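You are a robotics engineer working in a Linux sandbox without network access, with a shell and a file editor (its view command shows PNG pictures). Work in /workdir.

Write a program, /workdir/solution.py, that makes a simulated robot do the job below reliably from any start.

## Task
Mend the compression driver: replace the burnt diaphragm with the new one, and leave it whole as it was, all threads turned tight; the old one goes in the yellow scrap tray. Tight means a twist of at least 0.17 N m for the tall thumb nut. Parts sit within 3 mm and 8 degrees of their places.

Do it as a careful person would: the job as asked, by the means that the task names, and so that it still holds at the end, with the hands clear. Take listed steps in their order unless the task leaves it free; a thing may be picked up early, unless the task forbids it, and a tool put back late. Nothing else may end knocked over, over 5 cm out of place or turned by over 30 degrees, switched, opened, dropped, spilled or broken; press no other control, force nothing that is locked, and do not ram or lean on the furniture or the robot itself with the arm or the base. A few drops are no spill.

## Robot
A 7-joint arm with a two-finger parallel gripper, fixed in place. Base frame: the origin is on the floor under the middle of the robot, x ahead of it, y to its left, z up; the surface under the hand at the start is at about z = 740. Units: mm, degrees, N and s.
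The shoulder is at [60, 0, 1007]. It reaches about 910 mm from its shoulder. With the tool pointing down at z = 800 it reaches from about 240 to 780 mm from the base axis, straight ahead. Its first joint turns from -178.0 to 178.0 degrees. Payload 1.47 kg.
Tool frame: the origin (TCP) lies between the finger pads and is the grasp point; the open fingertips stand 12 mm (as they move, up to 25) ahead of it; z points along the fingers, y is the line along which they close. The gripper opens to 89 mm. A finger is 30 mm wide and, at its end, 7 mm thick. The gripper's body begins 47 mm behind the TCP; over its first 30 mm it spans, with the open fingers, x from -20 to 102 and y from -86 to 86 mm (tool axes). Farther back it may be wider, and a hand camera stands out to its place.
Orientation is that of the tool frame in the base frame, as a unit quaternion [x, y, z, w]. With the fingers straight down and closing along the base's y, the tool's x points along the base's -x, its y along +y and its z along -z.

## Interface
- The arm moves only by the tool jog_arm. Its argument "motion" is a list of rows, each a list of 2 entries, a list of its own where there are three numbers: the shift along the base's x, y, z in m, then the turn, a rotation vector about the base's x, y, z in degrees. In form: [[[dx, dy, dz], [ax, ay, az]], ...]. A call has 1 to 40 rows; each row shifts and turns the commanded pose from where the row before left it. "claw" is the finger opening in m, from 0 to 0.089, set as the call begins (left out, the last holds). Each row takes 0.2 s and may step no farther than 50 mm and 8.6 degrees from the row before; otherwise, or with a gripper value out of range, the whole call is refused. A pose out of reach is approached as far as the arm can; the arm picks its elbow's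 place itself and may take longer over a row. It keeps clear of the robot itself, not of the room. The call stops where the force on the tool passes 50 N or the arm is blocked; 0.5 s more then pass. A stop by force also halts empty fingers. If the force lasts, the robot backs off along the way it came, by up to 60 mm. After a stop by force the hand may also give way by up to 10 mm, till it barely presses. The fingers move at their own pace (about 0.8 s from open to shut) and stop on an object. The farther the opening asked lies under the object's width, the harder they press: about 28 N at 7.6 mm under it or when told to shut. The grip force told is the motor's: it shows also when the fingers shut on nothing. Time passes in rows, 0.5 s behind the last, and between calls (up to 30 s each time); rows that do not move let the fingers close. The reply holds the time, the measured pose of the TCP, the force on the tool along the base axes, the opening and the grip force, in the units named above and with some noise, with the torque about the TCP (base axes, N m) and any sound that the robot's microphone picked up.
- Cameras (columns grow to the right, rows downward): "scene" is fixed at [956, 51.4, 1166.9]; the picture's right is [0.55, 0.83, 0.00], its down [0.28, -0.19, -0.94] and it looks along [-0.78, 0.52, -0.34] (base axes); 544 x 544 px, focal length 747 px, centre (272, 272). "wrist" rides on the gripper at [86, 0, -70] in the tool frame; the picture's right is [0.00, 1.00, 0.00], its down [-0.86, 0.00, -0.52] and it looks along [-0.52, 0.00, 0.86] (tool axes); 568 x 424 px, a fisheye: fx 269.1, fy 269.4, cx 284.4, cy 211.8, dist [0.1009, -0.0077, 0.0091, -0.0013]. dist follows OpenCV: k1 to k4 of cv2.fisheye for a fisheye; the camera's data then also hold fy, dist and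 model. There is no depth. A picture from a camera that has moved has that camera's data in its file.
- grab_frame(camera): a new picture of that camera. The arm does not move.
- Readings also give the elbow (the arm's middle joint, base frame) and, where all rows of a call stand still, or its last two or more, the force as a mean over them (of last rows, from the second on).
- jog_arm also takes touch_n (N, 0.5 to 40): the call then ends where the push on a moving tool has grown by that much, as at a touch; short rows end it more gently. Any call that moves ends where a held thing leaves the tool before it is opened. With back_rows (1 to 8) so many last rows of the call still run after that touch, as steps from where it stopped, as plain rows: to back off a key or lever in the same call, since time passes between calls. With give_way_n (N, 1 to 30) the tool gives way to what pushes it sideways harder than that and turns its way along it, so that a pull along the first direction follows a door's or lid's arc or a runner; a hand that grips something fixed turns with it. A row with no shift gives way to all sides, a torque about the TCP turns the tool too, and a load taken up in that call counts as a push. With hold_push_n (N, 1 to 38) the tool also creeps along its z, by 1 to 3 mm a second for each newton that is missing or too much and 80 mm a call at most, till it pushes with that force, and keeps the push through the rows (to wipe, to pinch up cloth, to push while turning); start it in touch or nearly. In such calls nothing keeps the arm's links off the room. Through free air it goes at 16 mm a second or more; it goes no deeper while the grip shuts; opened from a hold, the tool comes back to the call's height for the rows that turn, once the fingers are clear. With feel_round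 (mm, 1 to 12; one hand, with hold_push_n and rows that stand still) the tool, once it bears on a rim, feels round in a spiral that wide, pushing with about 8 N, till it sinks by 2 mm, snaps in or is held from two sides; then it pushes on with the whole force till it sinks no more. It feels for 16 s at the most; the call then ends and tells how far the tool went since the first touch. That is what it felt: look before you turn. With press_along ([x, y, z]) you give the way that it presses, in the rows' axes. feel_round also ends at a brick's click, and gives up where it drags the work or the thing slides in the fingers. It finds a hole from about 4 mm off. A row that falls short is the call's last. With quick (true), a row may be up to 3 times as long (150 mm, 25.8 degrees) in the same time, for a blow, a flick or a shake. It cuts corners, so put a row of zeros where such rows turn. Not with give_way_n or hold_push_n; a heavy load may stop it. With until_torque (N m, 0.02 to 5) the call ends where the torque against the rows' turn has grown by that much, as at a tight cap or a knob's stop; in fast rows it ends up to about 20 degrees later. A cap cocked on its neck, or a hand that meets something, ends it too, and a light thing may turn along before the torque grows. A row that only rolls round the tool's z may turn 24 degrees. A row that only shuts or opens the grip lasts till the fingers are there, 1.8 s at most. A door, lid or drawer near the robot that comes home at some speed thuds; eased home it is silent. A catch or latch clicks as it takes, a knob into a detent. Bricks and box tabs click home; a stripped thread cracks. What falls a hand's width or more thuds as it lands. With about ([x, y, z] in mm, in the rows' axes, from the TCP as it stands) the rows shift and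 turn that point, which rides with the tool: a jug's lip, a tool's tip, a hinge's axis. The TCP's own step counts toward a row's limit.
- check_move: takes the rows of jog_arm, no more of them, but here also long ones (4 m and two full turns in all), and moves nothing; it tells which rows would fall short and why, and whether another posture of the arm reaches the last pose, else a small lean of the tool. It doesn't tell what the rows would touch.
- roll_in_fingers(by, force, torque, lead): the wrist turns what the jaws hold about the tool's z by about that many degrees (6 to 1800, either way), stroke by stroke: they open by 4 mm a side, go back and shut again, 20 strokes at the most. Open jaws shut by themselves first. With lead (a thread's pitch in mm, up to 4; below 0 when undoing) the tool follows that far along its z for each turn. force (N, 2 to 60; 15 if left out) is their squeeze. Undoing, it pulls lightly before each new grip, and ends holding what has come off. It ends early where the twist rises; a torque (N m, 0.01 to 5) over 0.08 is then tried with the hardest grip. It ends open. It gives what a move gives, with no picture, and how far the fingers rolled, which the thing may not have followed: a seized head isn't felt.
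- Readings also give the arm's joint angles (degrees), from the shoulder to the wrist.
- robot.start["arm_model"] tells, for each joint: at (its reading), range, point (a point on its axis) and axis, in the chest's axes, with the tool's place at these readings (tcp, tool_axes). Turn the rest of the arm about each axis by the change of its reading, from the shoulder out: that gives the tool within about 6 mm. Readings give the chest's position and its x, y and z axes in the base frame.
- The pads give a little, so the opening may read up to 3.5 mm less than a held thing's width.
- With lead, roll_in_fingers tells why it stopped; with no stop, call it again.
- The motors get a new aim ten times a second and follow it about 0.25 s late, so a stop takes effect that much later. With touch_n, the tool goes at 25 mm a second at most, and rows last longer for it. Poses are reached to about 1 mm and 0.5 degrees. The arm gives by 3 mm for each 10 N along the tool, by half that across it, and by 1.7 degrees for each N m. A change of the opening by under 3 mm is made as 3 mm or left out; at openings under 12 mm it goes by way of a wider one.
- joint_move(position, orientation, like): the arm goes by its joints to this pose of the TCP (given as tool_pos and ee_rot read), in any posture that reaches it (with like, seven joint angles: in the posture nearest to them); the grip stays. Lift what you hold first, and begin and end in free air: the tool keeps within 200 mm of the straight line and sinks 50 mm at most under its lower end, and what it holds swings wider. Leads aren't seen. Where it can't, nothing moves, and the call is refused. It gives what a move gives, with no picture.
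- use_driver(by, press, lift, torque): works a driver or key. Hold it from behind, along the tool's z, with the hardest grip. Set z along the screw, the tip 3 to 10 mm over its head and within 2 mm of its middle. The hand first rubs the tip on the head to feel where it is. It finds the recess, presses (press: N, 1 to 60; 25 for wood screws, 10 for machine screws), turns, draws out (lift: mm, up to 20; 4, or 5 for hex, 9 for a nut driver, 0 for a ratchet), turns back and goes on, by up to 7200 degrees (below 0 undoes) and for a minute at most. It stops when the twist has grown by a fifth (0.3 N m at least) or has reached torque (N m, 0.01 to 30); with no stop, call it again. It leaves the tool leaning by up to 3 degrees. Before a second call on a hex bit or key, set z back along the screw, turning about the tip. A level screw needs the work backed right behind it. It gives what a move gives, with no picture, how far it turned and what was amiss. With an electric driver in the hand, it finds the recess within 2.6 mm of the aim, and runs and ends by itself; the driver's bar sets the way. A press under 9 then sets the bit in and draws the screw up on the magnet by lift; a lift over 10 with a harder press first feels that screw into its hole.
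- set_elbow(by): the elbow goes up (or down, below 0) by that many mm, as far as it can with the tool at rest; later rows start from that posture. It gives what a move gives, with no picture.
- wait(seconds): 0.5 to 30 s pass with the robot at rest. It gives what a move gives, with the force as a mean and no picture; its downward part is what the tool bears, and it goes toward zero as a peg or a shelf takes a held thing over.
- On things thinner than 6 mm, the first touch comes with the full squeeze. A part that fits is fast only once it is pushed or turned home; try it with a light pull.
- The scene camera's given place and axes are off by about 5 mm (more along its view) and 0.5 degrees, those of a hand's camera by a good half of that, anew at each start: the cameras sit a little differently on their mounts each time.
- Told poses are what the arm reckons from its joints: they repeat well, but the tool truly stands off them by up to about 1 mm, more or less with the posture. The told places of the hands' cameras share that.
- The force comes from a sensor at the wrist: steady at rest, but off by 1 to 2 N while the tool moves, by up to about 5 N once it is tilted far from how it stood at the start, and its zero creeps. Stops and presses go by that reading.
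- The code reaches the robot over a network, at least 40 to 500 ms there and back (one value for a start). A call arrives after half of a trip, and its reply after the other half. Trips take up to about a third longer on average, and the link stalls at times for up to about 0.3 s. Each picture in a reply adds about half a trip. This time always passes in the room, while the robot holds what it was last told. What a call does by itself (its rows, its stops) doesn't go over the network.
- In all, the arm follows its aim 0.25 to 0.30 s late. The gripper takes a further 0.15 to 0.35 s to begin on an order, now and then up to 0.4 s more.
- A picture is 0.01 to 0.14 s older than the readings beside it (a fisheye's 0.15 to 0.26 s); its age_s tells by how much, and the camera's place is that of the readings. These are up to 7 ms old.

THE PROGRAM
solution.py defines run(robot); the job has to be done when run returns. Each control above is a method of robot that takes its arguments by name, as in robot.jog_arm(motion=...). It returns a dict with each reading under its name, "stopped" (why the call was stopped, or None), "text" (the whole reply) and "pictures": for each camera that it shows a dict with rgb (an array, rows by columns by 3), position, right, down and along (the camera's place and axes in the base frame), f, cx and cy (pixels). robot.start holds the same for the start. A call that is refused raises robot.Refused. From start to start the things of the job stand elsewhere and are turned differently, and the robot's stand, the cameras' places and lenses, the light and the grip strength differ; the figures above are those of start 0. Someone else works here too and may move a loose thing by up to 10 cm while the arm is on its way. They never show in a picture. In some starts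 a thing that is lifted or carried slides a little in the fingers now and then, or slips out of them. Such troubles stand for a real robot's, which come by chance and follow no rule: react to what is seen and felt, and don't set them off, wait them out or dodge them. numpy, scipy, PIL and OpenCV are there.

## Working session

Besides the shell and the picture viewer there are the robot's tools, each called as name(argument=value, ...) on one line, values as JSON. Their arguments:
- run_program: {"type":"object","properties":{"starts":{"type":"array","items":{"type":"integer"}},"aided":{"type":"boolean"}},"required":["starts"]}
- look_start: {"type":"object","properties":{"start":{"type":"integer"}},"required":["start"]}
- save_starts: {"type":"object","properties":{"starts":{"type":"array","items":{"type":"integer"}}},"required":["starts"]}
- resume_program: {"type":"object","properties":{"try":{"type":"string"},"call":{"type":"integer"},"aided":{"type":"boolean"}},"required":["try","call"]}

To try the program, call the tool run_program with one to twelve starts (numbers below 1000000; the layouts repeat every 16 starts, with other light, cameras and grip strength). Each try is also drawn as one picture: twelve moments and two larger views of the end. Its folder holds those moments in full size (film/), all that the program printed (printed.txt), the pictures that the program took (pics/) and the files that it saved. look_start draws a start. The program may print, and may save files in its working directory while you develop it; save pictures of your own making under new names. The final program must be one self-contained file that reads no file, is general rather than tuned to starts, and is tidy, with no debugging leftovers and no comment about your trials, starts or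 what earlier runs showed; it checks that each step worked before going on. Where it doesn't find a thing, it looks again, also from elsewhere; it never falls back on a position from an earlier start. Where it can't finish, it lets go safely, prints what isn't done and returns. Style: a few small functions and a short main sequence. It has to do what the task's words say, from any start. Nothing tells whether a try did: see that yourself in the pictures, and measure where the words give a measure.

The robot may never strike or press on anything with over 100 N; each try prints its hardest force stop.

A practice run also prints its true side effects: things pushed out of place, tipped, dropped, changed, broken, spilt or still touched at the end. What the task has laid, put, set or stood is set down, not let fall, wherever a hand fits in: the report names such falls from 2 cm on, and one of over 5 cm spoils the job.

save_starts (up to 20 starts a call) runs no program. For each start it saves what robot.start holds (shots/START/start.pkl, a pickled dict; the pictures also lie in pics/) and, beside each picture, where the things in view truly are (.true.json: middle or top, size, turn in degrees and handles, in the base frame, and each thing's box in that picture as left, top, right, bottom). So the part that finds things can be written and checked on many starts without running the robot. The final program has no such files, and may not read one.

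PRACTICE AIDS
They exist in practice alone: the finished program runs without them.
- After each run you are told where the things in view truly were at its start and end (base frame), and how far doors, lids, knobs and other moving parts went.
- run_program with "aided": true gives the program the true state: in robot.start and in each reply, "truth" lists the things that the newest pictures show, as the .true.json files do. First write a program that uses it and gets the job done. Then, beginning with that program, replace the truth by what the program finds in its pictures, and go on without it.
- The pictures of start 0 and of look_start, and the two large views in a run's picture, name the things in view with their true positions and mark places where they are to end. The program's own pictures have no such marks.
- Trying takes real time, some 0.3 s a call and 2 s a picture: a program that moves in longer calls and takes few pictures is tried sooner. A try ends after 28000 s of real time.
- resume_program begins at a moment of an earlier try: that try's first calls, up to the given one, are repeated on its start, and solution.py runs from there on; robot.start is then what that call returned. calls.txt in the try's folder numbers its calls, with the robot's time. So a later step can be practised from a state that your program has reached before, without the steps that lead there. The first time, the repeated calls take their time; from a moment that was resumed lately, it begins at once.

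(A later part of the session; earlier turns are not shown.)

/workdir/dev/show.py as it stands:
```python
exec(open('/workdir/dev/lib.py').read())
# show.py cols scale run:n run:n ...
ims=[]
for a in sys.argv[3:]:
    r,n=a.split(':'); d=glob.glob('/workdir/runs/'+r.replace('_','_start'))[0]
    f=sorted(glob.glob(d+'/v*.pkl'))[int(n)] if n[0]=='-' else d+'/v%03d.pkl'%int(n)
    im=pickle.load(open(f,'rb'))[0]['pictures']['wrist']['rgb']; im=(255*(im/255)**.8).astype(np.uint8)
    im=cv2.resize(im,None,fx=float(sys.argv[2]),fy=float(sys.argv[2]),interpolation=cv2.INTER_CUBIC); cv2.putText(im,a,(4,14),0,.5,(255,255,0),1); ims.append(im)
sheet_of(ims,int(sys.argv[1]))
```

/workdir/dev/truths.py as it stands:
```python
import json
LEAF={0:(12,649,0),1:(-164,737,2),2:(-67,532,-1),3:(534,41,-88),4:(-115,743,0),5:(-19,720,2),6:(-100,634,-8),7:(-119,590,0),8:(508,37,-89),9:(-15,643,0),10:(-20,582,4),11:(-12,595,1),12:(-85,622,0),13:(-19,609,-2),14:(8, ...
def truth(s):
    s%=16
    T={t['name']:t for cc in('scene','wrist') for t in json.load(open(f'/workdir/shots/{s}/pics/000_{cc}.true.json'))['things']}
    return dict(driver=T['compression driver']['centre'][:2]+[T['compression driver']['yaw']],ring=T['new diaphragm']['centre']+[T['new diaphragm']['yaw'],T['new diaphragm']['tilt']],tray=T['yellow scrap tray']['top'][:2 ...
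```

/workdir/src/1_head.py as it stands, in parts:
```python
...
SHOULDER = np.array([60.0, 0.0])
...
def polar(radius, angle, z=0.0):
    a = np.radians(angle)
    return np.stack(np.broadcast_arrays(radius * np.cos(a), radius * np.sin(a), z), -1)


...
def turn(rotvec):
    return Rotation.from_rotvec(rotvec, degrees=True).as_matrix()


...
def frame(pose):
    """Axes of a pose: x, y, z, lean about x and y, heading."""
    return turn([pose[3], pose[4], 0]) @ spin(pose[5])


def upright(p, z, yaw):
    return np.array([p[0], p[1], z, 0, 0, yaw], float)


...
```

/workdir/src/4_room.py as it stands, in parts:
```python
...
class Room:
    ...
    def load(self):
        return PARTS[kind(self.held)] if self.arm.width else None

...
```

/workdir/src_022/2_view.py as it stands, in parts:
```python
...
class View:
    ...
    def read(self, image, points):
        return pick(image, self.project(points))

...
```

```bash
cd /workdir && grep -E " picture |=====|DROP|passed its limit" runs/024_start11/log.txt | sed -E "s/ picture .*\('compres', (\[[^]]*\]).*/ \1/" | cut -c1-330 | awk '{k=$2 $3; if (k!=prev) print; prev=k}' | tail -22
```

```text
5 [293.0, 479.0, 773.0]
## ===== step 10 nut 1 parking_pin 81.3
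62 [293.0, 479.0, 773.0]
97 [293.0, 478.0, 773.0]
## ===== step 11 nut 2 parking_pin 232.3
118 [293.0, 478.0, 773.0]
148 [293.0, 479.0, 773.0]
## ===== step 12 nut 4 parking_pin 374.3
170 [293.0, 479.0, 773.0]
212 [293.0, 478.0, 773.0]
## ===== step 13 nut 3 parking_pin 541.5
233 [293.0, 478.0, 773.0]
## DROP nut 3 0.26 [255.3 477.3 894.3]
269 [293.0, 478.0, 773.0]
329 786.5 jog_ [0.0, 0.0, -20.0] 0  -> [251.7, 382.1, 834.6] 22.3 F [-0.3, 0.9, 4.0] M [-0.02, -0.04, 0.05] g 38.2 0.1 j 37.9 35.2 stopped in row 1: the force on the tool passed its limit at 52 N (the  
337 [276.0, 379.0, 773.0]
349 [273.0, 401.0, 773.0]
## ===== step 14 cover free_place 1040.9
602 [285.0, 403.0, 773.0]
## DROP cover 0.24 [329.4 351.7 842.6]
648 [285.0, 403.0, 773.0]
677 1182.8 jog_ [-139.9, -16.7, -31.2] 11  -> [249.2, 337.3, 845.0] -67.0 F [0.9, 2.1, -2.0] M [-0.28, -0.33, -0.02] g 35.5 27.9 j -7.8 122.2 stopped in row 13: the force on the tool passed its limit at 65 N (the 
```

```bash
cd /workdir && python3 dev/show.py 3 0.9 024_11:656 024_11:668 024_2:593 024_2:597 024_9:371 024_9:375
```

```text
(no output)
```

View /workdir/pics/a.png

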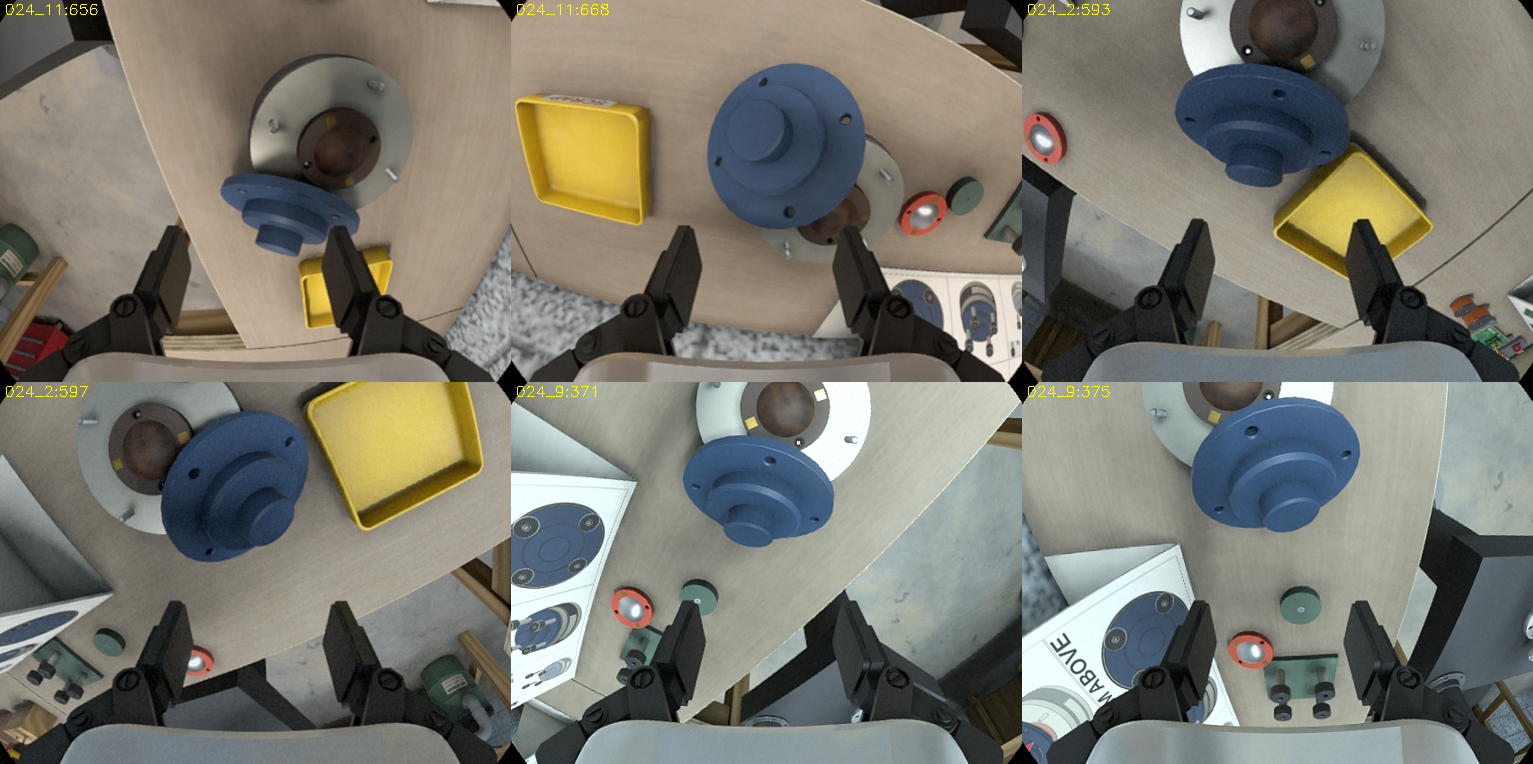

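```bash
cd /workdir && sed -n '/DROP nut 3/,/^350 /p' runs/024_start11/log.txt | sed -E "s/ picture .*\('compres', (\[[^]]*\]).*\('tall th', (\[[^]]*\], [-0-9.]+, [1-9][0-9]+).*/ pic \1 \2/; s/ M \[[^]]*\]//; s/out of reach, approached as far as the arm can/OOR/; s/'orientation.*'like'/like/" | grep -vE "jog_ \[0.0, 0.0, 0.0\] 0  ->" | cut -c1-220 | awk '/check/{c++; if(c>2) next} !/check/{c=0} {print}' | tail -48
```

```text
300 pic [293.0, 478.0, 773.0] [216.0, 350.0, 750.0], 133.0, 78
## locate nut 3 last [232.8  364.52 748.57] fit [232.8  364.52 748.57  51.54 -61.26  33.34] 0
## locate nut 3 last [232.8  364.52 748.57] fit [231.79 364.2  745.51  49.23 -57.58   0.  ] 0.59
## free [231.79 364.2  740.2 ] 63.39
302 733.2 jog_ [40.1, 18.3, 31.5] -2  -> [291.5, 358.6, 839.9] 175.1 F [-0.3, 0.2, -0.2] g 70.6 0.1 j 10.2 -117.4  
304 pic [293.0, 478.0, 773.0] [216.0, 350.0, 750.0], 133.0, 78
## stand_up [231.79 364.2  745.51  49.23 -57.58   0.  ] 0.95
## grab nut 3 [199.68 336.76 773.79  24.61 -28.79  40.53] 0.95
306 741.8 jog_ [-103.1, -31.5, -47.5] -125 {'claw': 0.0358} -> [187.4, 327.3, 792.9] 40.8 F [-0.2, 0.1, 0.0] g 35.1 0.0 j 36.8 146.2  
307 742.9 set_ [0.0, 0.0, 0.0] 0 {'by': 300} -> [187.4, 327.0, 792.9] 40.8 F [-0.7, 0.6, -0.2] g 35.1 0.1 j 36.8 146.1  ['OOR: row 1']
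308 743.9 jog_ [0.0, 0.0, 20.0] 0  -> [187.3, 326.1, 812.5] 40.8 F [-0.5, 0.4, -0.1] g 35.1 0.1 j 36.3 139.1  
309 748.4 join [0.0, 0.0, 0.0] 0 {'position': [188.4779105458098, 327.1802587270462, 812.7344998745504], like: [68.56094042689375, 0, 0, 161.3, 0, 11.6, np.float64(28.035344164864867)]} -> [188.5, 327.1, 813.0] 40.4 F [-
310 749.4 jog_ [0.0, 0.0, -20.0] 0  -> [188.8, 327.1, 792.5] 40.4 F [-0.6, -0.2, -0.1] g 35.1 0.0 j 22.4 -5.3  
312 753.1 jog_ [11.2, 9.6, -18.9] 0 {'touch_n': 4} -> [199.8, 336.7, 774.3] 40.4 F [-0.4, 0.2, -0.2] g 35.1 0.1 j 20.2 -2.0  
313 755.5 jog_ [0.0, 0.0, 0.0] 0 {'claw': 0.0128} -> [199.7, 336.7, 773.1] 40.4 F [-0.46, 0.43, 0.26] g 24.2 27.4 j 20.2 -1.8  
314 757.8 jog_ [0.0, 0.0, 20.0] 0  -> [199.2, 336.6, 793.7] 40.4 F [-0.5, 0.2, -0.6] g 24.2 27.9 j 20.9 -7.1  
316 764.6 jog_ [47.5, 33.0, 10.2] -15  -> [248.0, 370.1, 803.8] 20.0 F [-0.5, 0.7, -0.7] g 24.2 28.3 j 48.7 -128.3  
318 picture [('compres', [293.0, 478.0, 773.0], -20.0, 0), ('new dia', [157.0, 416.0, 748.0], -92.0, 0), ('driver ', [293.0, 478.0, 809.0], -20.0, 0), ('tall th', [-52.0, 354.0, 769.0], 23.0, 0), ('tall th', [2.0, 355.0,
## hold nut 3 [ 16.36   0.19 -47.74   0.18 -37.81 -40.44] -> [ 16.97   0.25 -46.14   0.04 -37.36 -40.49] 0.22
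319 767.9 jog_ [0.0, 0.0, -10.0] 0 {'touch_n': 3} -> [247.5, 370.3, 793.7] 19.9 F [-0.2, 0.4, -0.6] g 24.2 28.3 j 48.5 -128.5  
321 770.5 jog_ [-0.3, -0.3, 0.0] 0  -> [247.6, 370.2, 793.9] 19.9 F [-0.28, 0.41, -0.53] g 24.2 27.4 j 48.5 -128.5  
322 771.9 jog_ [-0.3, -0.3, 0.0] 0  -> [246.8, 369.9, 793.9] 19.9 F [-0.27, 0.34, -0.56] g 24.2 27.8 j 48.5 -128.4  
323 773.6 jog_ [0.0, 0.0, -10.0] 0 {'touch_n': 3.0} -> [246.8, 369.6, 787.8] 19.9 F [-0.3, 0.5, -0.1] g 24.2 28.1 j 48.4 -128.6 stopped in row 5: the force on the tool changed by as much as was aske 
## approach nut 3 [-0.35 -0.17 -2.15]
324 775.8 jog_ [0.0, 0.0, 0.0] 0 {'claw': 0.0358} -> [246.8, 369.6, 787.8] 20.0 F [-0.18, 0.54, -0.35] g 35.5 0.2 j 48.4 -128.6  
325 777.2 jog_ [15.0, 5.5, 20.5] 0  -> [261.5, 375.2, 808.2] 20.0 F [-0.4, 0.3, -0.5] g 35.5 0.0 j 49.2 -129.2  
326 778.6 set_ [0.0, 0.0, 0.0] 0 {'by': 300} -> [261.7, 375.3, 808.3] 20.0 F [-0.3, 0.0, -0.6] g 35.5 0.1 j 30.5 -139.2  ['OOR: row 1']
327 779.6 jog_ [0.0, 0.0, 20.0] 0  -> [262.1, 375.1, 827.8] 20.0 F [-0.2, 0.8, -0.7] g 35.5 0.1 j 31.5 -138.3  
328 785.4 join [0.0, 0.0, 0.0] 0 {'position': [261.4837858848371, 374.6787570036725, 828.3412802113021], like: [61.73082456421474, 0, 0, 60.7, 0, -89.5, np.float64(41.73082456421474)]} -> [253.5, 381.7, 835.1] 21.5 F [-1
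329 786.5 jog_ [0.0, 0.0, -20.0] 0  -> [251.7, 382.1, 834.6] 22.3 F [-0.3, 0.9, 4.0] g 38.2 0.1 j 37.9 35.2 stopped in row 1: the force on the tool passed its limit at 52 N (the  
331 792.2 jog_ [-37.8, -0.4, -13.8] -62 {'claw': 0.07} -> [212.4, 385.2, 820.8] -44.7 F [-2.3, 3.8, 0.6] g 70.6 1.2 j 35.0 116.7  
332 793.2 set_ [0.0, 0.0, 0.0] 0 {'by': 300} -> [212.6, 384.6, 820.3] -44.7 F [-3.8, 3.1, 2.9] g 70.6 0.7 j 35.0 116.5  ['OOR: row 1']
333 794.2 jog_ [0.0, 0.0, 20.0] 0  -> [213.1, 383.2, 837.7] -44.9 F [-2.8, 0.8, -0.8] g 69.4 0.1 j 35.3 114.0  
334 796.0 join [0.0, 0.0, 0.0] 0 {'position': [213.87011361447355, 381.7046123579631, 840.8313098705138], like: [68.0449927506145, 0, 0, 139.5, 0, 39.2, np.float64(113.27235699103353)]} -> [214.5, 381.9, 841.2] -45.0 F [
335 796.9 jog_ [0.0, 0.0, -20.0] 0  -> [217.3, 385.1, 826.9] -45.2 F [3.6, 2.1, 10.2] g 72.2 4.9 j 34.9 116.0  
337 pic [276.0, 379.0, 773.0] [241.0, 320.0, 750.0], 76.0, 78
338 799.8 set_ [0.0, 0.0, 0.0] 0 {'by': 300} -> [217.0, 384.8, 826.4] -45.2 F [2.7, 2.2, 9.2] g 72.2 5.0 j 34.9 116.0  ['OOR: row 1']
339 800.8 jog_ [0.0, 0.0, 20.0] 0  -> [213.6, 380.7, 840.1] -45.1 F [-0.5, 0.1, -0.1] g 69.8 0.1 j 35.3 113.5  
340 802.5 join [0.0, 0.0, 0.0] 0 {'position': [217.0, 384.8, 846.4], like: [67.80433623377667, 0, 0, 139.4, 0, 40.1, np.float64(113.0317004741957)]} -> [217.2, 384.6, 846.5] -45.1 F [-0.2, 0.5, -0.4] g 69.8 0.0 j 35.1 11
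341 803.5 jog_ [0.0, 0.0, -20.0] 0  -> [218.8, 386.1, 828.9] -45.2 F [0.8, 0.4, 5.1] g 71.0 1.8 j 34.8 115.6  
343 811.5 jog_ [59.3, -24.9, 4.4] 220  -> [285.2, 358.9, 835.0] 174.0 F [10.6, -1.6, 5.8] g 72.2 1.4 j 37.7 -113.6  
344 812.6 set_ [0.0, 0.0, 0.0] 0 {'by': 300} -> [285.0, 358.9, 835.1] 174.0 F [10.2, -1.9, 6.0] g 72.2 1.4 j 37.7 -113.6  ['OOR: row 1']
345 813.6 jog_ [0.0, 0.0, 20.0] 0  -> [279.8, 357.9, 850.5] 174.6 F [3.5, -2.2, 0.4] g 70.6 0.1 j 38.3 -115.4  
346 815.4 join [0.0, 0.0, 0.0] 0 {'position': [276.29033961676623, 359.8570636890528, 850.8313098705138], like: [58.992232759718085, 0, 0, 137.0, 0, 42.1, np.float64(-115.78040299986287)]} -> [280.4, 358.4, 851.3] 174.3 
347 816.3 jog_ [0.0, 0.0, -20.0] 0  -> [280.2, 360.7, 834.8] 174.6 F [4.0, -1.2, 6.1] g 72.5 0.9 j 38.2 -113.4  
349 pic [273.0, 401.0, 773.0] [241.0, 320.0, 750.0], 76.0, 78
## locate nut 3 last [231.56 363.84 740.03] fit [230.58 363.07 739.88   0.    -0.   -20.28] 0.08
350 820.2 set_ [0.0, 0.0, 0.0] 0 {'by': 300} -> [280.1, 360.6, 834.7] 174.6 F [4.3, -0.9, 5.9] g 72.5 0.8 j 38.2 -113.5  ['OOR: row 1']
```

```bash
cd /workdir && cat > dev/fk.py <<'E'
exec(open('/workdir/dev/lib.py').read())
am=pickle.load(open('/workdir/shots/0/start.pkl','rb'))['arm_model']
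def fk(q):
    P=np.array(am['point']+[am['tcp']],float); Ax=np.array(am['axis'],float); Rm=np.array(am['tool_axes'],float).T
    for k in range(7):
        T=turn(Ax[k]/np.linalg.norm(Ax[k])*(q[k]-am['at'][k])); P[k+1:]=P[k]+(P[k+1:]-P[k])@T.T; Ax[k+1:]=Ax[k+1:]@T.T; Rm=T@Rm
    return P+[0,0,1007],Rm
def ik(pose,j3,q0):
    def c(x):
        P,Rm=fk(np.r_[x[:2],j3,x[2:]]); return np.r_[P[-1]-pose[:3],200*Rotation.from_matrix(Rm@(frame(pose)*[1,-1,-1]).T).as_rotvec()]
    r=least_squares(c,np.r_[q0[:2],q0[3:]]); return np.r_[r.x[:2],j3,r.x[2:]],r.cost
if __name__=='__main__':
  for r in (300,350,400,450,500,600,680):
    pose=upright(SHOULDER+polar(r,80)[:2],830,80); q0,_=ik(pose,0,np.array([80,0,0,110,0,70,0.])); q=q0; out=[]
    for j3 in range(10,131,10):
        q,c=ik(pose,j3,q)
        if c>1: break
        if j3 in (30,60,90,120):
            D=np.array([fk(q+(q0-q)*s)[0][-1]-pose[:3] for s in np.linspace(0,1,11)]); P=fk(q)[0]
            out.append('j3 %d: j2 %.0f j7 %.0f dev %.0f sink %.0f elbow side %.0f z %.0f'%(j3,q[1],q[6],np.linalg.norm(D,axis=1).max(),-D[:,2].min(),(P[3,:2]-SHOULDER)@polar(1,170)[:2],P[3,2]))
    print(r,q0.round(),'elbow z %.0f'%fk(q0)[0][3,2],'\n    '+'\n    '.join(out))
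E
python3 dev/fk.py
```

```text
300 [ 80. -19.   0. 162.  -0.  38.   0.] elbow z 1301 
    j3 30: j2 -22 j7 -12 dev 4 sink -0 elbow side 53 z 1296
    j3 60: j2 -34 j7 -30 dev 24 sink -0 elbow side 142 z 1265
350 [ 80.  -9.   0. 152.  -0.  37.   0.] elbow z 1305 
    j3 30: j2 -10 j7 -6 dev 2 sink -0 elbow side 26 z 1303
    j3 60: j2 -17 j7 -17 dev 16 sink -0 elbow side 74 z 1295
400 [ 80.   0.   0. 142.   0.  38.   0.] elbow z 1300 
    j3 30: j2 0 j7 0 dev 0 sink 0 elbow side -0 z 1300
    j3 60: j2 0 j7 0 dev 0 sink 0 elbow side -1 z 1300
    j3 90: j2 0 j7 0 dev 0 sink 0 elbow side -0 z 1300
    j3 120: j2 -0 j7 -0 dev 1 sink 0 elbow side 1 z 1300
450 [ 80.   8.   0. 132.   0.  40.   0.] elbow z 1289 
    j3 30: j2 10 j7 5 dev 3 sink 3 elbow side -24 z 1288
    j3 60: j2 17 j7 16 dev 21 sink 19 elbow side -71 z 1280
    j3 90: j2 63 j7 45 dev 160 sink 116 elbow side -244 z 1139
    j3 120: j2 123 j7 48 dev 312 sink 155 elbow side -208 z 867
500 [ 80.  16.   0. 120.   0.  43.   0.] elbow z 1273 
    j3 30: j2 19 j7 10 dev 6 sink 5 elbow side -43 z 1270
    j3 60: j2 31 j7 24 dev 40 sink 35 elbow side -117 z 1245
    j3 90: j2 72 j7 45 dev 171 sink 123 elbow side -240 z 1099
    j3 120: j2 118 j7 44 dev 307 sink 162 elbow side -201 z 891
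600 [80. 33.  0. 94.  0. 53.  0.] elbow z 1223 
    j3 30: j2 37 j7 13 dev 11 sink 10 elbow side -63 z 1213
    j3 60: j2 52 j7 27 dev 59 sink 49 elbow side -138 z 1168
    j3 90: j2 79 j7 37 dev 160 sink 112 elbow side -192 z 1061
    j3 120: j2 108 j7 35 dev 272 sink 150 elbow side -166 z 940
680 [80. 51.  0. 64.  0. 65.  0.] elbow z 1151 
    j3 30: j2 55 j7 12 dev 12 sink 11 elbow side -52 z 1139
    j3 60: j2 66 j7 21 dev 53 sink 41 elbow side -96 z 1101
    j3 90: j2 82 j7 26 dev 120 sink 79 elbow side -115 z 1045
    j3 120: j2 99 j7 24 dev 200 sink 106 elbow side -102 z 987
```

```bash
cd /workdir && wc -l src/*.py && cat src/1_head.py src/2_view.py
```

```text
  114 src/1_head.py
  266 src/2_view.py
  131 src/3_arm.py
  317 src/4_room.py
  294 src/5_parts.py
  145 src/6_nuts.py
   45 src/7_fallen.py
   40 src/9_main.py
 1352 total
"""Mends the compression driver: nuts and cover off, diaphragm changed, cover and nuts back on."""
import copy
import math
import re
from collections import namedtuple
from contextlib import suppress
from functools import cache
from itertools import product

import cv2
import numpy as np
from scipy.optimize import least_squares, minimize
from scipy.spatial.transform import Rotation

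BENCH = 740.0                     # nominal height of the bench top
SHOULDER = np.array([60.0, 0.0])
UP = np.array([0.0, 0.0, 1.0])
ORIGIN = np.zeros(6)


class Trouble(Exception):
    """A step did not work and could not be put right."""


class Slipped(Exception):
    """The held part has left the fingers."""


# ---------------------------------------------------------------- geometry

def wrap(angle, period=360.0):
    return (angle + period / 2) % period - period / 2


def heading(v):
    return math.degrees(math.atan2(v[1], v[0]))


def polar(radius, angle, z=0.0):
    a = np.radians(angle)
    return np.stack(np.broadcast_arrays(radius * np.cos(a), radius * np.sin(a), z), -1)


def spin(yaw):
    return Rotation.from_euler("z", yaw, degrees=True).as_matrix()


def turn(rotvec):
    return Rotation.from_rotvec(rotvec, degrees=True).as_matrix()


def at(p, z):
    return np.array([p[0], p[1], z], float)


def lattice(*axes):
    return np.stack(np.meshgrid(*axes, indexing="ij"), -1).reshape(-1, len(axes))


def ramp(x, low, high):
    return np.clip((x - low) / (high - low), 0, 1)


def fingertip(gap):
    """How far the fingertips stand ahead of the TCP at this opening."""
    return float(np.interp(gap, [0, 25, 34, 55, 70, 89], [24.3, 25.0, 24.5, 22.1, 18.7, 12.0]))


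def frame(pose):
    """Axes of a pose: x, y, z, lean about x and y, heading."""
    return turn([pose[3], pose[4], 0]) @ spin(pose[5])


def upright(p, z, yaw):
    return np.array([p[0], p[1], z, 0, 0, yaw], float)


def leaning(p, lean, way, yaw):
    """A pose whose top leans by an angle toward a heading."""
    return np.r_[p[:3], polar(lean, way + 90)[:2], yaw]


def placed(pose, points):
    return pose[:3] + points @ frame(pose).T


def pose_of(origin, axes, near):
    """The pose with these axes, its heading counted on from near."""
    up = axes[:, 2]
    lean = np.cross(UP, up) * math.degrees(math.acos(min(up[2], 1))) / max(np.hypot(*up[:2]), 1e-9)
    return np.r_[origin, lean[:2], near + wrap(heading(turn(-lean) @ axes[:, 0]) - near)]


def carried(pose, start, end):
    """Where a pose gets to when it rides along with another from start to end."""
    change = frame(end) @ frame(start).T
    return pose_of(end[:3] + change @ (pose[:3] - start[:3]), change @ frame(pose), pose[5] + end[5] - start[5])


def raised(pose, by):
    return pose + np.r_[by * UP, 0, 0, 0]


def apart(p, q):
    return np.linalg.norm(np.subtract(p[..., :2], q[..., :2]), axis=-1)


def tilt(pose):
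    return math.hypot(pose[3], pose[4])


def bearing(p):
    return heading(np.asarray(p)[:2] - SHOULDER)


# ---------------------------------------------------------------- pictures

def pick(image, pixels):
    """The image's values at any array of pixel positions; zero outside."""
    flat = pixels.reshape(-1, 2).astype(np.float32)
    flat = np.pad(flat, ((0, 256 - len(flat) % 256), (0, 0))).reshape(-1, 256, 2)
    values = cv2.remap(image, flat, None, cv2.INTER_LINEAR).reshape(-1, *image.shape[2:])
    return values[:pixels[..., 0].size].reshape(pixels.shape[:-1] + image.shape[2:])


class View:
    """A wrist picture with its camera model and colour maps."""

    def __init__(self, picture, tool_pos, tool_axes, gap, mount):
        self.picture, self.tool_pos, self.tool_axes = picture, tool_pos, tool_axes
        self.told_axes = Rotation.from_matrix(np.array([picture[k] for k in ("right", "down", "along")]).T).as_matrix()
        self.rgb = picture["rgb"].astype(np.float32)
        log = np.log(cv2.GaussianBlur(self.rgb, (0, 0), 0.7) + 8)
        self.tint = np.dstack([log[..., 0] - log[..., 1], log[..., 2] - log[..., 1], log[..., 1]])
        self.mount(mount)
        self.free = np.ones(self.rgb.shape[:2], np.float32)
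        self.free[int(0.8 * len(self.free)):] = 0
        for side in (-1, 1):
            pad = lattice([-16.5, 16.5], [gap / 2 - 1, gap / 2 + 10], [fingertip(gap) + 1.5, -20])
            link = lattice([-20, 20], [gap / 2 + 2, gap / 2 + 22], [fingertip(gap) - 28, -47])
            for part in (pad, link):
                self.hide(tool_pos + part * [1, side, 1] @ tool_axes.T)

    def mount(self, error):
        """Applies the camera's mounting error: a shift and a turn in tool axes."""
        self.origin = self.picture["position"] + self.tool_axes @ error[:3]
        self.axes = turn(self.tool_axes @ error[3:]) @ self.told_axes

    def project(self, points):
        q, c = (points - self.origin) @ self.axes, self.picture
        side = np.hypot(q[..., 0], q[..., 1]) + 1e-9
        angle = np.minimum(np.arctan2(side, q[..., 2]), 1.5)
        scale = angle * np.polyval([*c["dist"][::-1], 1], angle ** 2) / side
        return np.stack([c["cx"] + c["f"] * scale * q[..., 0], c["cy"] + c["fy"] * scale * q[..., 1]], -1) - 0.5

    def read(self, image, points):
        return pick(image, self.project(points))

    def hide(self, points):
        """Leaves out the pixels that a convex body covers."""
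        cv2.fillConvexPoly(self.free, cv2.convexHull(self.project(points).astype(np.int32)), 0)

    def without(self, bodies):
        """The same view with these convex bodies left out."""
        view = copy.copy(self)
        view.free = self.free.copy()
        for body in bodies:
            view.hide(body)
        return view

    def matte(self):
        """The same view with highlights flattened and colours deepened, for the outline of bright metal."""
        view, log = copy.copy(self), np.log(cv2.GaussianBlur(self.rgb, (0, 0), 0.7) + 8)
        light = log.mean(2, keepdims=True)
        view.rgb = np.exp(3 * (log - light) + np.minimum(light, np.median(light[self.free > 0]) - 0.5))
        return view

    def warm_pixels(self):
        """Tints of the pixels most likely to show the bench's wood."""
        pixels = self.tint[self.free > 0]
        pixels = pixels[pixels[:, 2] > np.median(pixels[:, 2]) - 0.5]
        warmth = pixels[:, 0] - pixels[:, 1]
        low, high = np.percentile(warmth, [60, 88])
        return pixels[(warmth > low) & (warmth < high)]

    def paint(self, wood):
        """Makes a soft map of each thing's colour, judged against the tint of the bench."""
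        u, v, light = np.moveaxis(self.tint - wood, 2, 0)
        like_wood = (np.hypot(u, v) < 0.06) & (self.free > 0)
        light = light - np.median(light[like_wood] if like_wood.any() else light)
        maps = {
            "blue": ramp(v - u, 0.28, 0.42) * ramp(v, 0.12, 0.22) * ramp(light, 0.3, 0.1),
            "green": ramp(-u, 0.12, 0.2) * ramp(v + 0.5 * u, 0.06, -0.02),
            "red": ramp(u, 0.08, 0.2) * ramp(v + 0.5 * u, -0.02, 0.08),
            "yellow": ramp(-v, 0.18, 0.32) * ramp(light, -0.3, 0.0) * ramp(u + 0.4 * v, 0.08, 0.0),
            "white": ramp(light, 0.1, 0.28) * ramp(np.hypot(u + 0.09, v - 0.11), 0.16, 0.09),
            "wood": ramp(np.hypot(u, v), 0.11, 0.06) * ramp(light, -0.9, -0.6),
            "brown": ramp(light, -0.25, -0.55) * ramp(u + 0.5 * v, -0.01, 0.04),
            "grey": ramp(np.hypot(u + 0.11, v - 0.08), 0.1, 0.06) * ramp(light, -0.9, -0.6),
            "black": ramp(light, -0.15, -0.5) * ramp(np.hypot(u + 0.11, v - 0.16), 0.17, 0.1),
        }
        self.maps = {name: image.astype(np.float32) for name, image in maps.items()}


# ---------------------------------------------------------------- rough search

def kind(name):
    return name.rstrip(" 1234")


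def disc(inner, outer):
    return lambda x, y: (np.hypot(x, y) >= inner) & (np.hypot(x, y) <= outer)


def slab(length, width):
    return lambda x, y: (abs(x) <= length / 2) & (abs(y) <= width / 2)


# colour, height over the bench, where the colour is, its blurred border, its surroundings, turns to try
LOOKS = {
    "driver": ("grey", 50, disc(32, 55), disc(0, 64), disc(0, 80), [0]),
    "cover": ("blue", 16, disc(0, 50), disc(0, 66), disc(0, 85), [0]),
    "new diaphragm": ("red", 10, disc(19, 26), disc(13, 33), disc(0, 42), [0]),
    "burnt diaphragm": ("brown", 10, disc(0, 26), disc(0, 33), disc(0, 42), [0]),
    "nut": ("black", 40, disc(4, 11), disc(0, 17), disc(0, 25), [0]),
    "stand": ("green", 10, disc(5, 19), disc(0, 24), disc(0, 30), [0]),
    "plate": ("green", 8, slab(97, 97), slab(104, 104), slab(125, 125), range(0, 90, 5)),
    "tray": ("yellow", 26, slab(124, 104), slab(140, 120), slab(165, 145), range(0, 180, 6)),
}


def mosaic(views, colour, near, z, span, cell):
    """A colour's map on a level plane: the plane's points, the map, and where nothing saw it."""
    steps = np.arange(-span, span + 0.1, cell)
    ground = lattice(near[0] + steps, near[1] + steps, [z]).reshape(len(steps), -1, 3)
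    total, weight = 0, 1e-9
    for view in views:
        pixels = view.project(ground)
        sharpness = (300 / np.linalg.norm(ground - view.origin, axis=-1)) ** 4 * pick(view.free, pixels)
        total, weight = total + sharpness * pick(view.maps[colour], pixels), weight + sharpness
    return ground, (total / weight).astype(np.float32), (weight < 0.01).astype(np.float32)


def spots(name, views, near, levels, span):
    """Rough poses, with how well they match, of a thing that stands on one of these levels within span of a point."""
    colour, height, inside, border, around, yaws = LOOKS[kind(name)]
    cell = float(np.clip(span / 100, 1, 4))
    steps, found = cell * np.arange(-int(110 / cell), int(110 / cell) + 1), []
    for level in levels:
        ground, seen, unseen = mosaic(views, colour, near, level + height, span + 110, cell)
        for yaw in yaws:
            x, y, _ = np.moveaxis((lattice(steps, steps, [0]) @ spin(yaw)).reshape(len(steps), -1, 3), 2, 0)
            full, empty = inside(x, y), around(x, y) & ~border(x, y)
            match = cv2.filter2D(seen, -1, full / full.sum() - 1.5 * empty / empty.sum()) - cv2.filter2D(unseen, -1, 0.3 * empty / empty.sum())
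            peaks = (match > 0.2) & (match == cv2.dilate(match, np.ones((9, 9)))) & (apart(ground, near) <= span)
            found += [(score, upright(p, level, yaw)) for score, p in zip(match[peaks], ground[peaks])]
    return sorted(found, key=lambda sighting: -sighting[0])


def spot(name, views, near, level, span):
    """The rough pose of a thing that shows clearly, or None."""
    return next((pose for score, pose in spots(name, views, near, [level], span) if score > 0.45), None)


def sheet(across, up):
    """Points of the leaflet's leaning sheet, from the middle of its foot line."""
    return np.stack(np.broadcast_arrays(across, up * 0.5, up * 0.866), -1)


def find_leaflet(views, near):
    """The pose of the leaflet's foot line, from where its white margins lie, or None."""
    across, up = np.linspace(-195, 195, 14), np.linspace(15, 290, 9)
    whites = [cv2.morphologyEx(cv2.blur(v.maps["white"] * v.free, (3, 3)), cv2.MORPH_CLOSE, np.ones((5, 5))) for v in views]

    def whiteness(poses, inset):
        q = np.vstack([sheet(across, inset), sheet(across, 305 - inset), sheet(210 - inset, up), sheet(inset - 210, up)])
        points = (upright([0, 0], BENCH, 0)[:3] + poses[:, None] * [1, 1, 0] + q[:, 2:] * UP
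                  + polar(q[:, 0], poses[:, 2:]) + polar(q[:, 1], poses[:, 2:] + 90))
        return sum(view.read(white, points).mean(1) for view, white in zip(views, whites))

    def contrast(poses, width):
        return whiteness(poses, width) - whiteness(poses, -width)

    steps = np.arange(-400, 401, 25.0)
    poses = lattice(near[0] + steps, near[1] + steps, np.arange(-60, 61, 10.0))
    poses[:, 2] += np.degrees(np.arctan2(poses[:, 1], poses[:, 0] - SHOULDER[0])) - 90
    rough = np.concatenate([contrast(part, 18) for part in np.array_split(poses, 8)])
    fits = []
    for pose in poses[np.argsort(-rough)[:4]]:
        for width in (12, 4):
            simplex = pose + np.vstack([np.zeros(3), np.diag([width, width, width / 3])])
            fit = minimize(lambda x: -contrast(x[None], width)[0], pose, method="Nelder-Mead",
                           options={"initial_simplex": simplex, "xatol": 0.5, "fatol": 0.005})
            pose = fit.x
        fits.append((-fit.fun, upright(pose, BENCH, pose[2])))
    score, pose = max(fits, key=lambda fit: fit[0])
    return pose if score > 0.3 else None


# ---------------------------------------------------------------- exact poses from edges

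# Which part of an outline shows: the half near the eye, the far half from above or from beneath, all, or a cylinder's side.
NEAR, FAR, BENEATH, WHOLE, FLANK = 1, -1, -2, 0, 2


def rim(middle, radius, half=WHOLE):
    """Rows of point, outward direction and half along a level circle."""
    outward = polar(1, np.linspace(0, 360, int(np.clip(4 * radius, 16, 90)), endpoint=False))
    return np.c_[middle + radius * outward, outward, np.full(len(outward), half)]


def square(middle, size, half=WHOLE):
    """The same along a level square."""
    count = int(np.clip(size / 2, 3, 20))
    side = lattice([size / 2], np.linspace(-0.35, 0.35, count) * size, [0])
    return np.vstack([np.c_[middle + side @ spin(a).T, np.tile(polar(1, a), (count, 1)), np.full(count, half)] for a in range(0, 360, 90)])


def flanks(bottom, top, radius):
    """Rows along the two sides of an upright cylinder, which turn with the eye."""
    return np.array([[x, 0, z, 0, 0, 0, FLANK] for x in (-radius, radius) for z in np.arange(bottom, top, 0.7)])


def match_edges(view, model, pose, reach):
    """For each model point in sight, the nearest strong edge across the outline."""
    eye = (view.origin - pose[:3]) @ frame(pose)
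    facing, hidden = np.sum(model[:, 3:6] * (eye - model[:, :3]), 1), np.where(model[:, 2] < eye[2], BENEATH, FAR)
    model = model[(facing * model[:, 6] >= 0) & (model[:, 6] != hidden)]
    flank = model[:, 6:] == FLANK
    points = np.where(flank, model[:, :3] @ spin(heading(eye) + 90).T, model[:, :3])
    pixels = view.project(placed(pose, points))
    along = view.project(placed(pose, points + 0.1 * np.where(flank, UP, np.cross(UP, model[:, 3:6])))) - pixels
    along /= np.linalg.norm(along, axis=1, keepdims=True)
    normals, steps = along[:, ::-1] * [1, -1], np.arange(-reach - 1, reach + 1.01, 0.5)
    lines = pixels[:, None] + steps[:, None] * normals[:, None]
    profile = np.sqrt(sum(pick(view.rgb, lines + s * along[:, None]) for s in (-0.8, 0, 0.8)) / 3 + 4)
    slope = np.linalg.norm(profile[:, 2:] - profile[:, :-2], axis=2)
    peak = (slope[:, 1:-1] >= slope[:, 2:]) & (slope[:, 1:-1] >= slope[:, :-2])
    best = (slope[:, 1:-1] * peak * np.exp(-0.5 * (steps[2:-2] / reach) ** 2)).argmax(1)
    before, top, after = (slope[np.arange(len(best)), best + k] for k in range(3))
    shift = steps[best + 2] + 0.25 * (after - before) / np.maximum(2 * top - before - after, 1e-6) * peak.any(1)
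    shown = pick(view.free, lines).min(1) > 0.9
    return [part[shown] for part in (points, normals, pixels + shift[:, None] * normals, ramp(top, 0.25, 1) * peak.any(1))]


def fit_part(views, model, start, spread, mount=None, reaches=(8, 5, 3, 2), facing=0.0):
    """Fits a part's pose to its edges, and the camera's mounting error if given; also tells the share that fits.

    The spread says how far the pose may lie from the start, in axes that face a given way.
    """
    spread = np.r_[spread, [] if mount is None else [3, 3, 0.01, 0.3, 0.3, 0.3]]
    axes = spin(facing)

    def unpack(x):
        x = x * spread
        pose = start + np.r_[axes @ x[:3], axes @ x[3:6]]
        return pose if mount is None else np.r_[pose, mount + x[6:]]

    def misses(fit):
        for view in views if mount is not None else ():
            view.mount(fit[6:])
        return np.concatenate([np.sum((view.project(placed(fit, points)) - targets) * normals, 1)
                               for view, (points, normals, targets, _) in zip(views, matches)])

    def cost(x):
        miss = misses(unpack(x))
        return np.r_[np.sqrt(weights) * miss / (1 + (5 * miss / reach) ** 2) ** 0.4, x]

    x = np.zeros(len(spread))
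    for reach in reaches:
        matches = [match_edges(view, model, unpack(x)[:6], reach) for view in views]
        weights = np.concatenate([match[3] for match in matches])
        x = least_squares(cost, x, x_scale=np.minimum(1 / spread, 1), max_nfev=20).x
    return unpack(x), float(np.sum((abs(misses(unpack(x))) < 0.8) & (weights > 0.2)) / max(len(weights), 20))


def best_turn(views, marks, pose, turns):
    """The pose, turned by the angle at which its marks lie on the strongest edges."""
    poses = [pose + [0, 0, 0, 0, 0, angle] for angle in turns]
    return max(poses, key=lambda pose: sum(match_edges(view, marks, pose, 1)[3].sum() for view in views))
```

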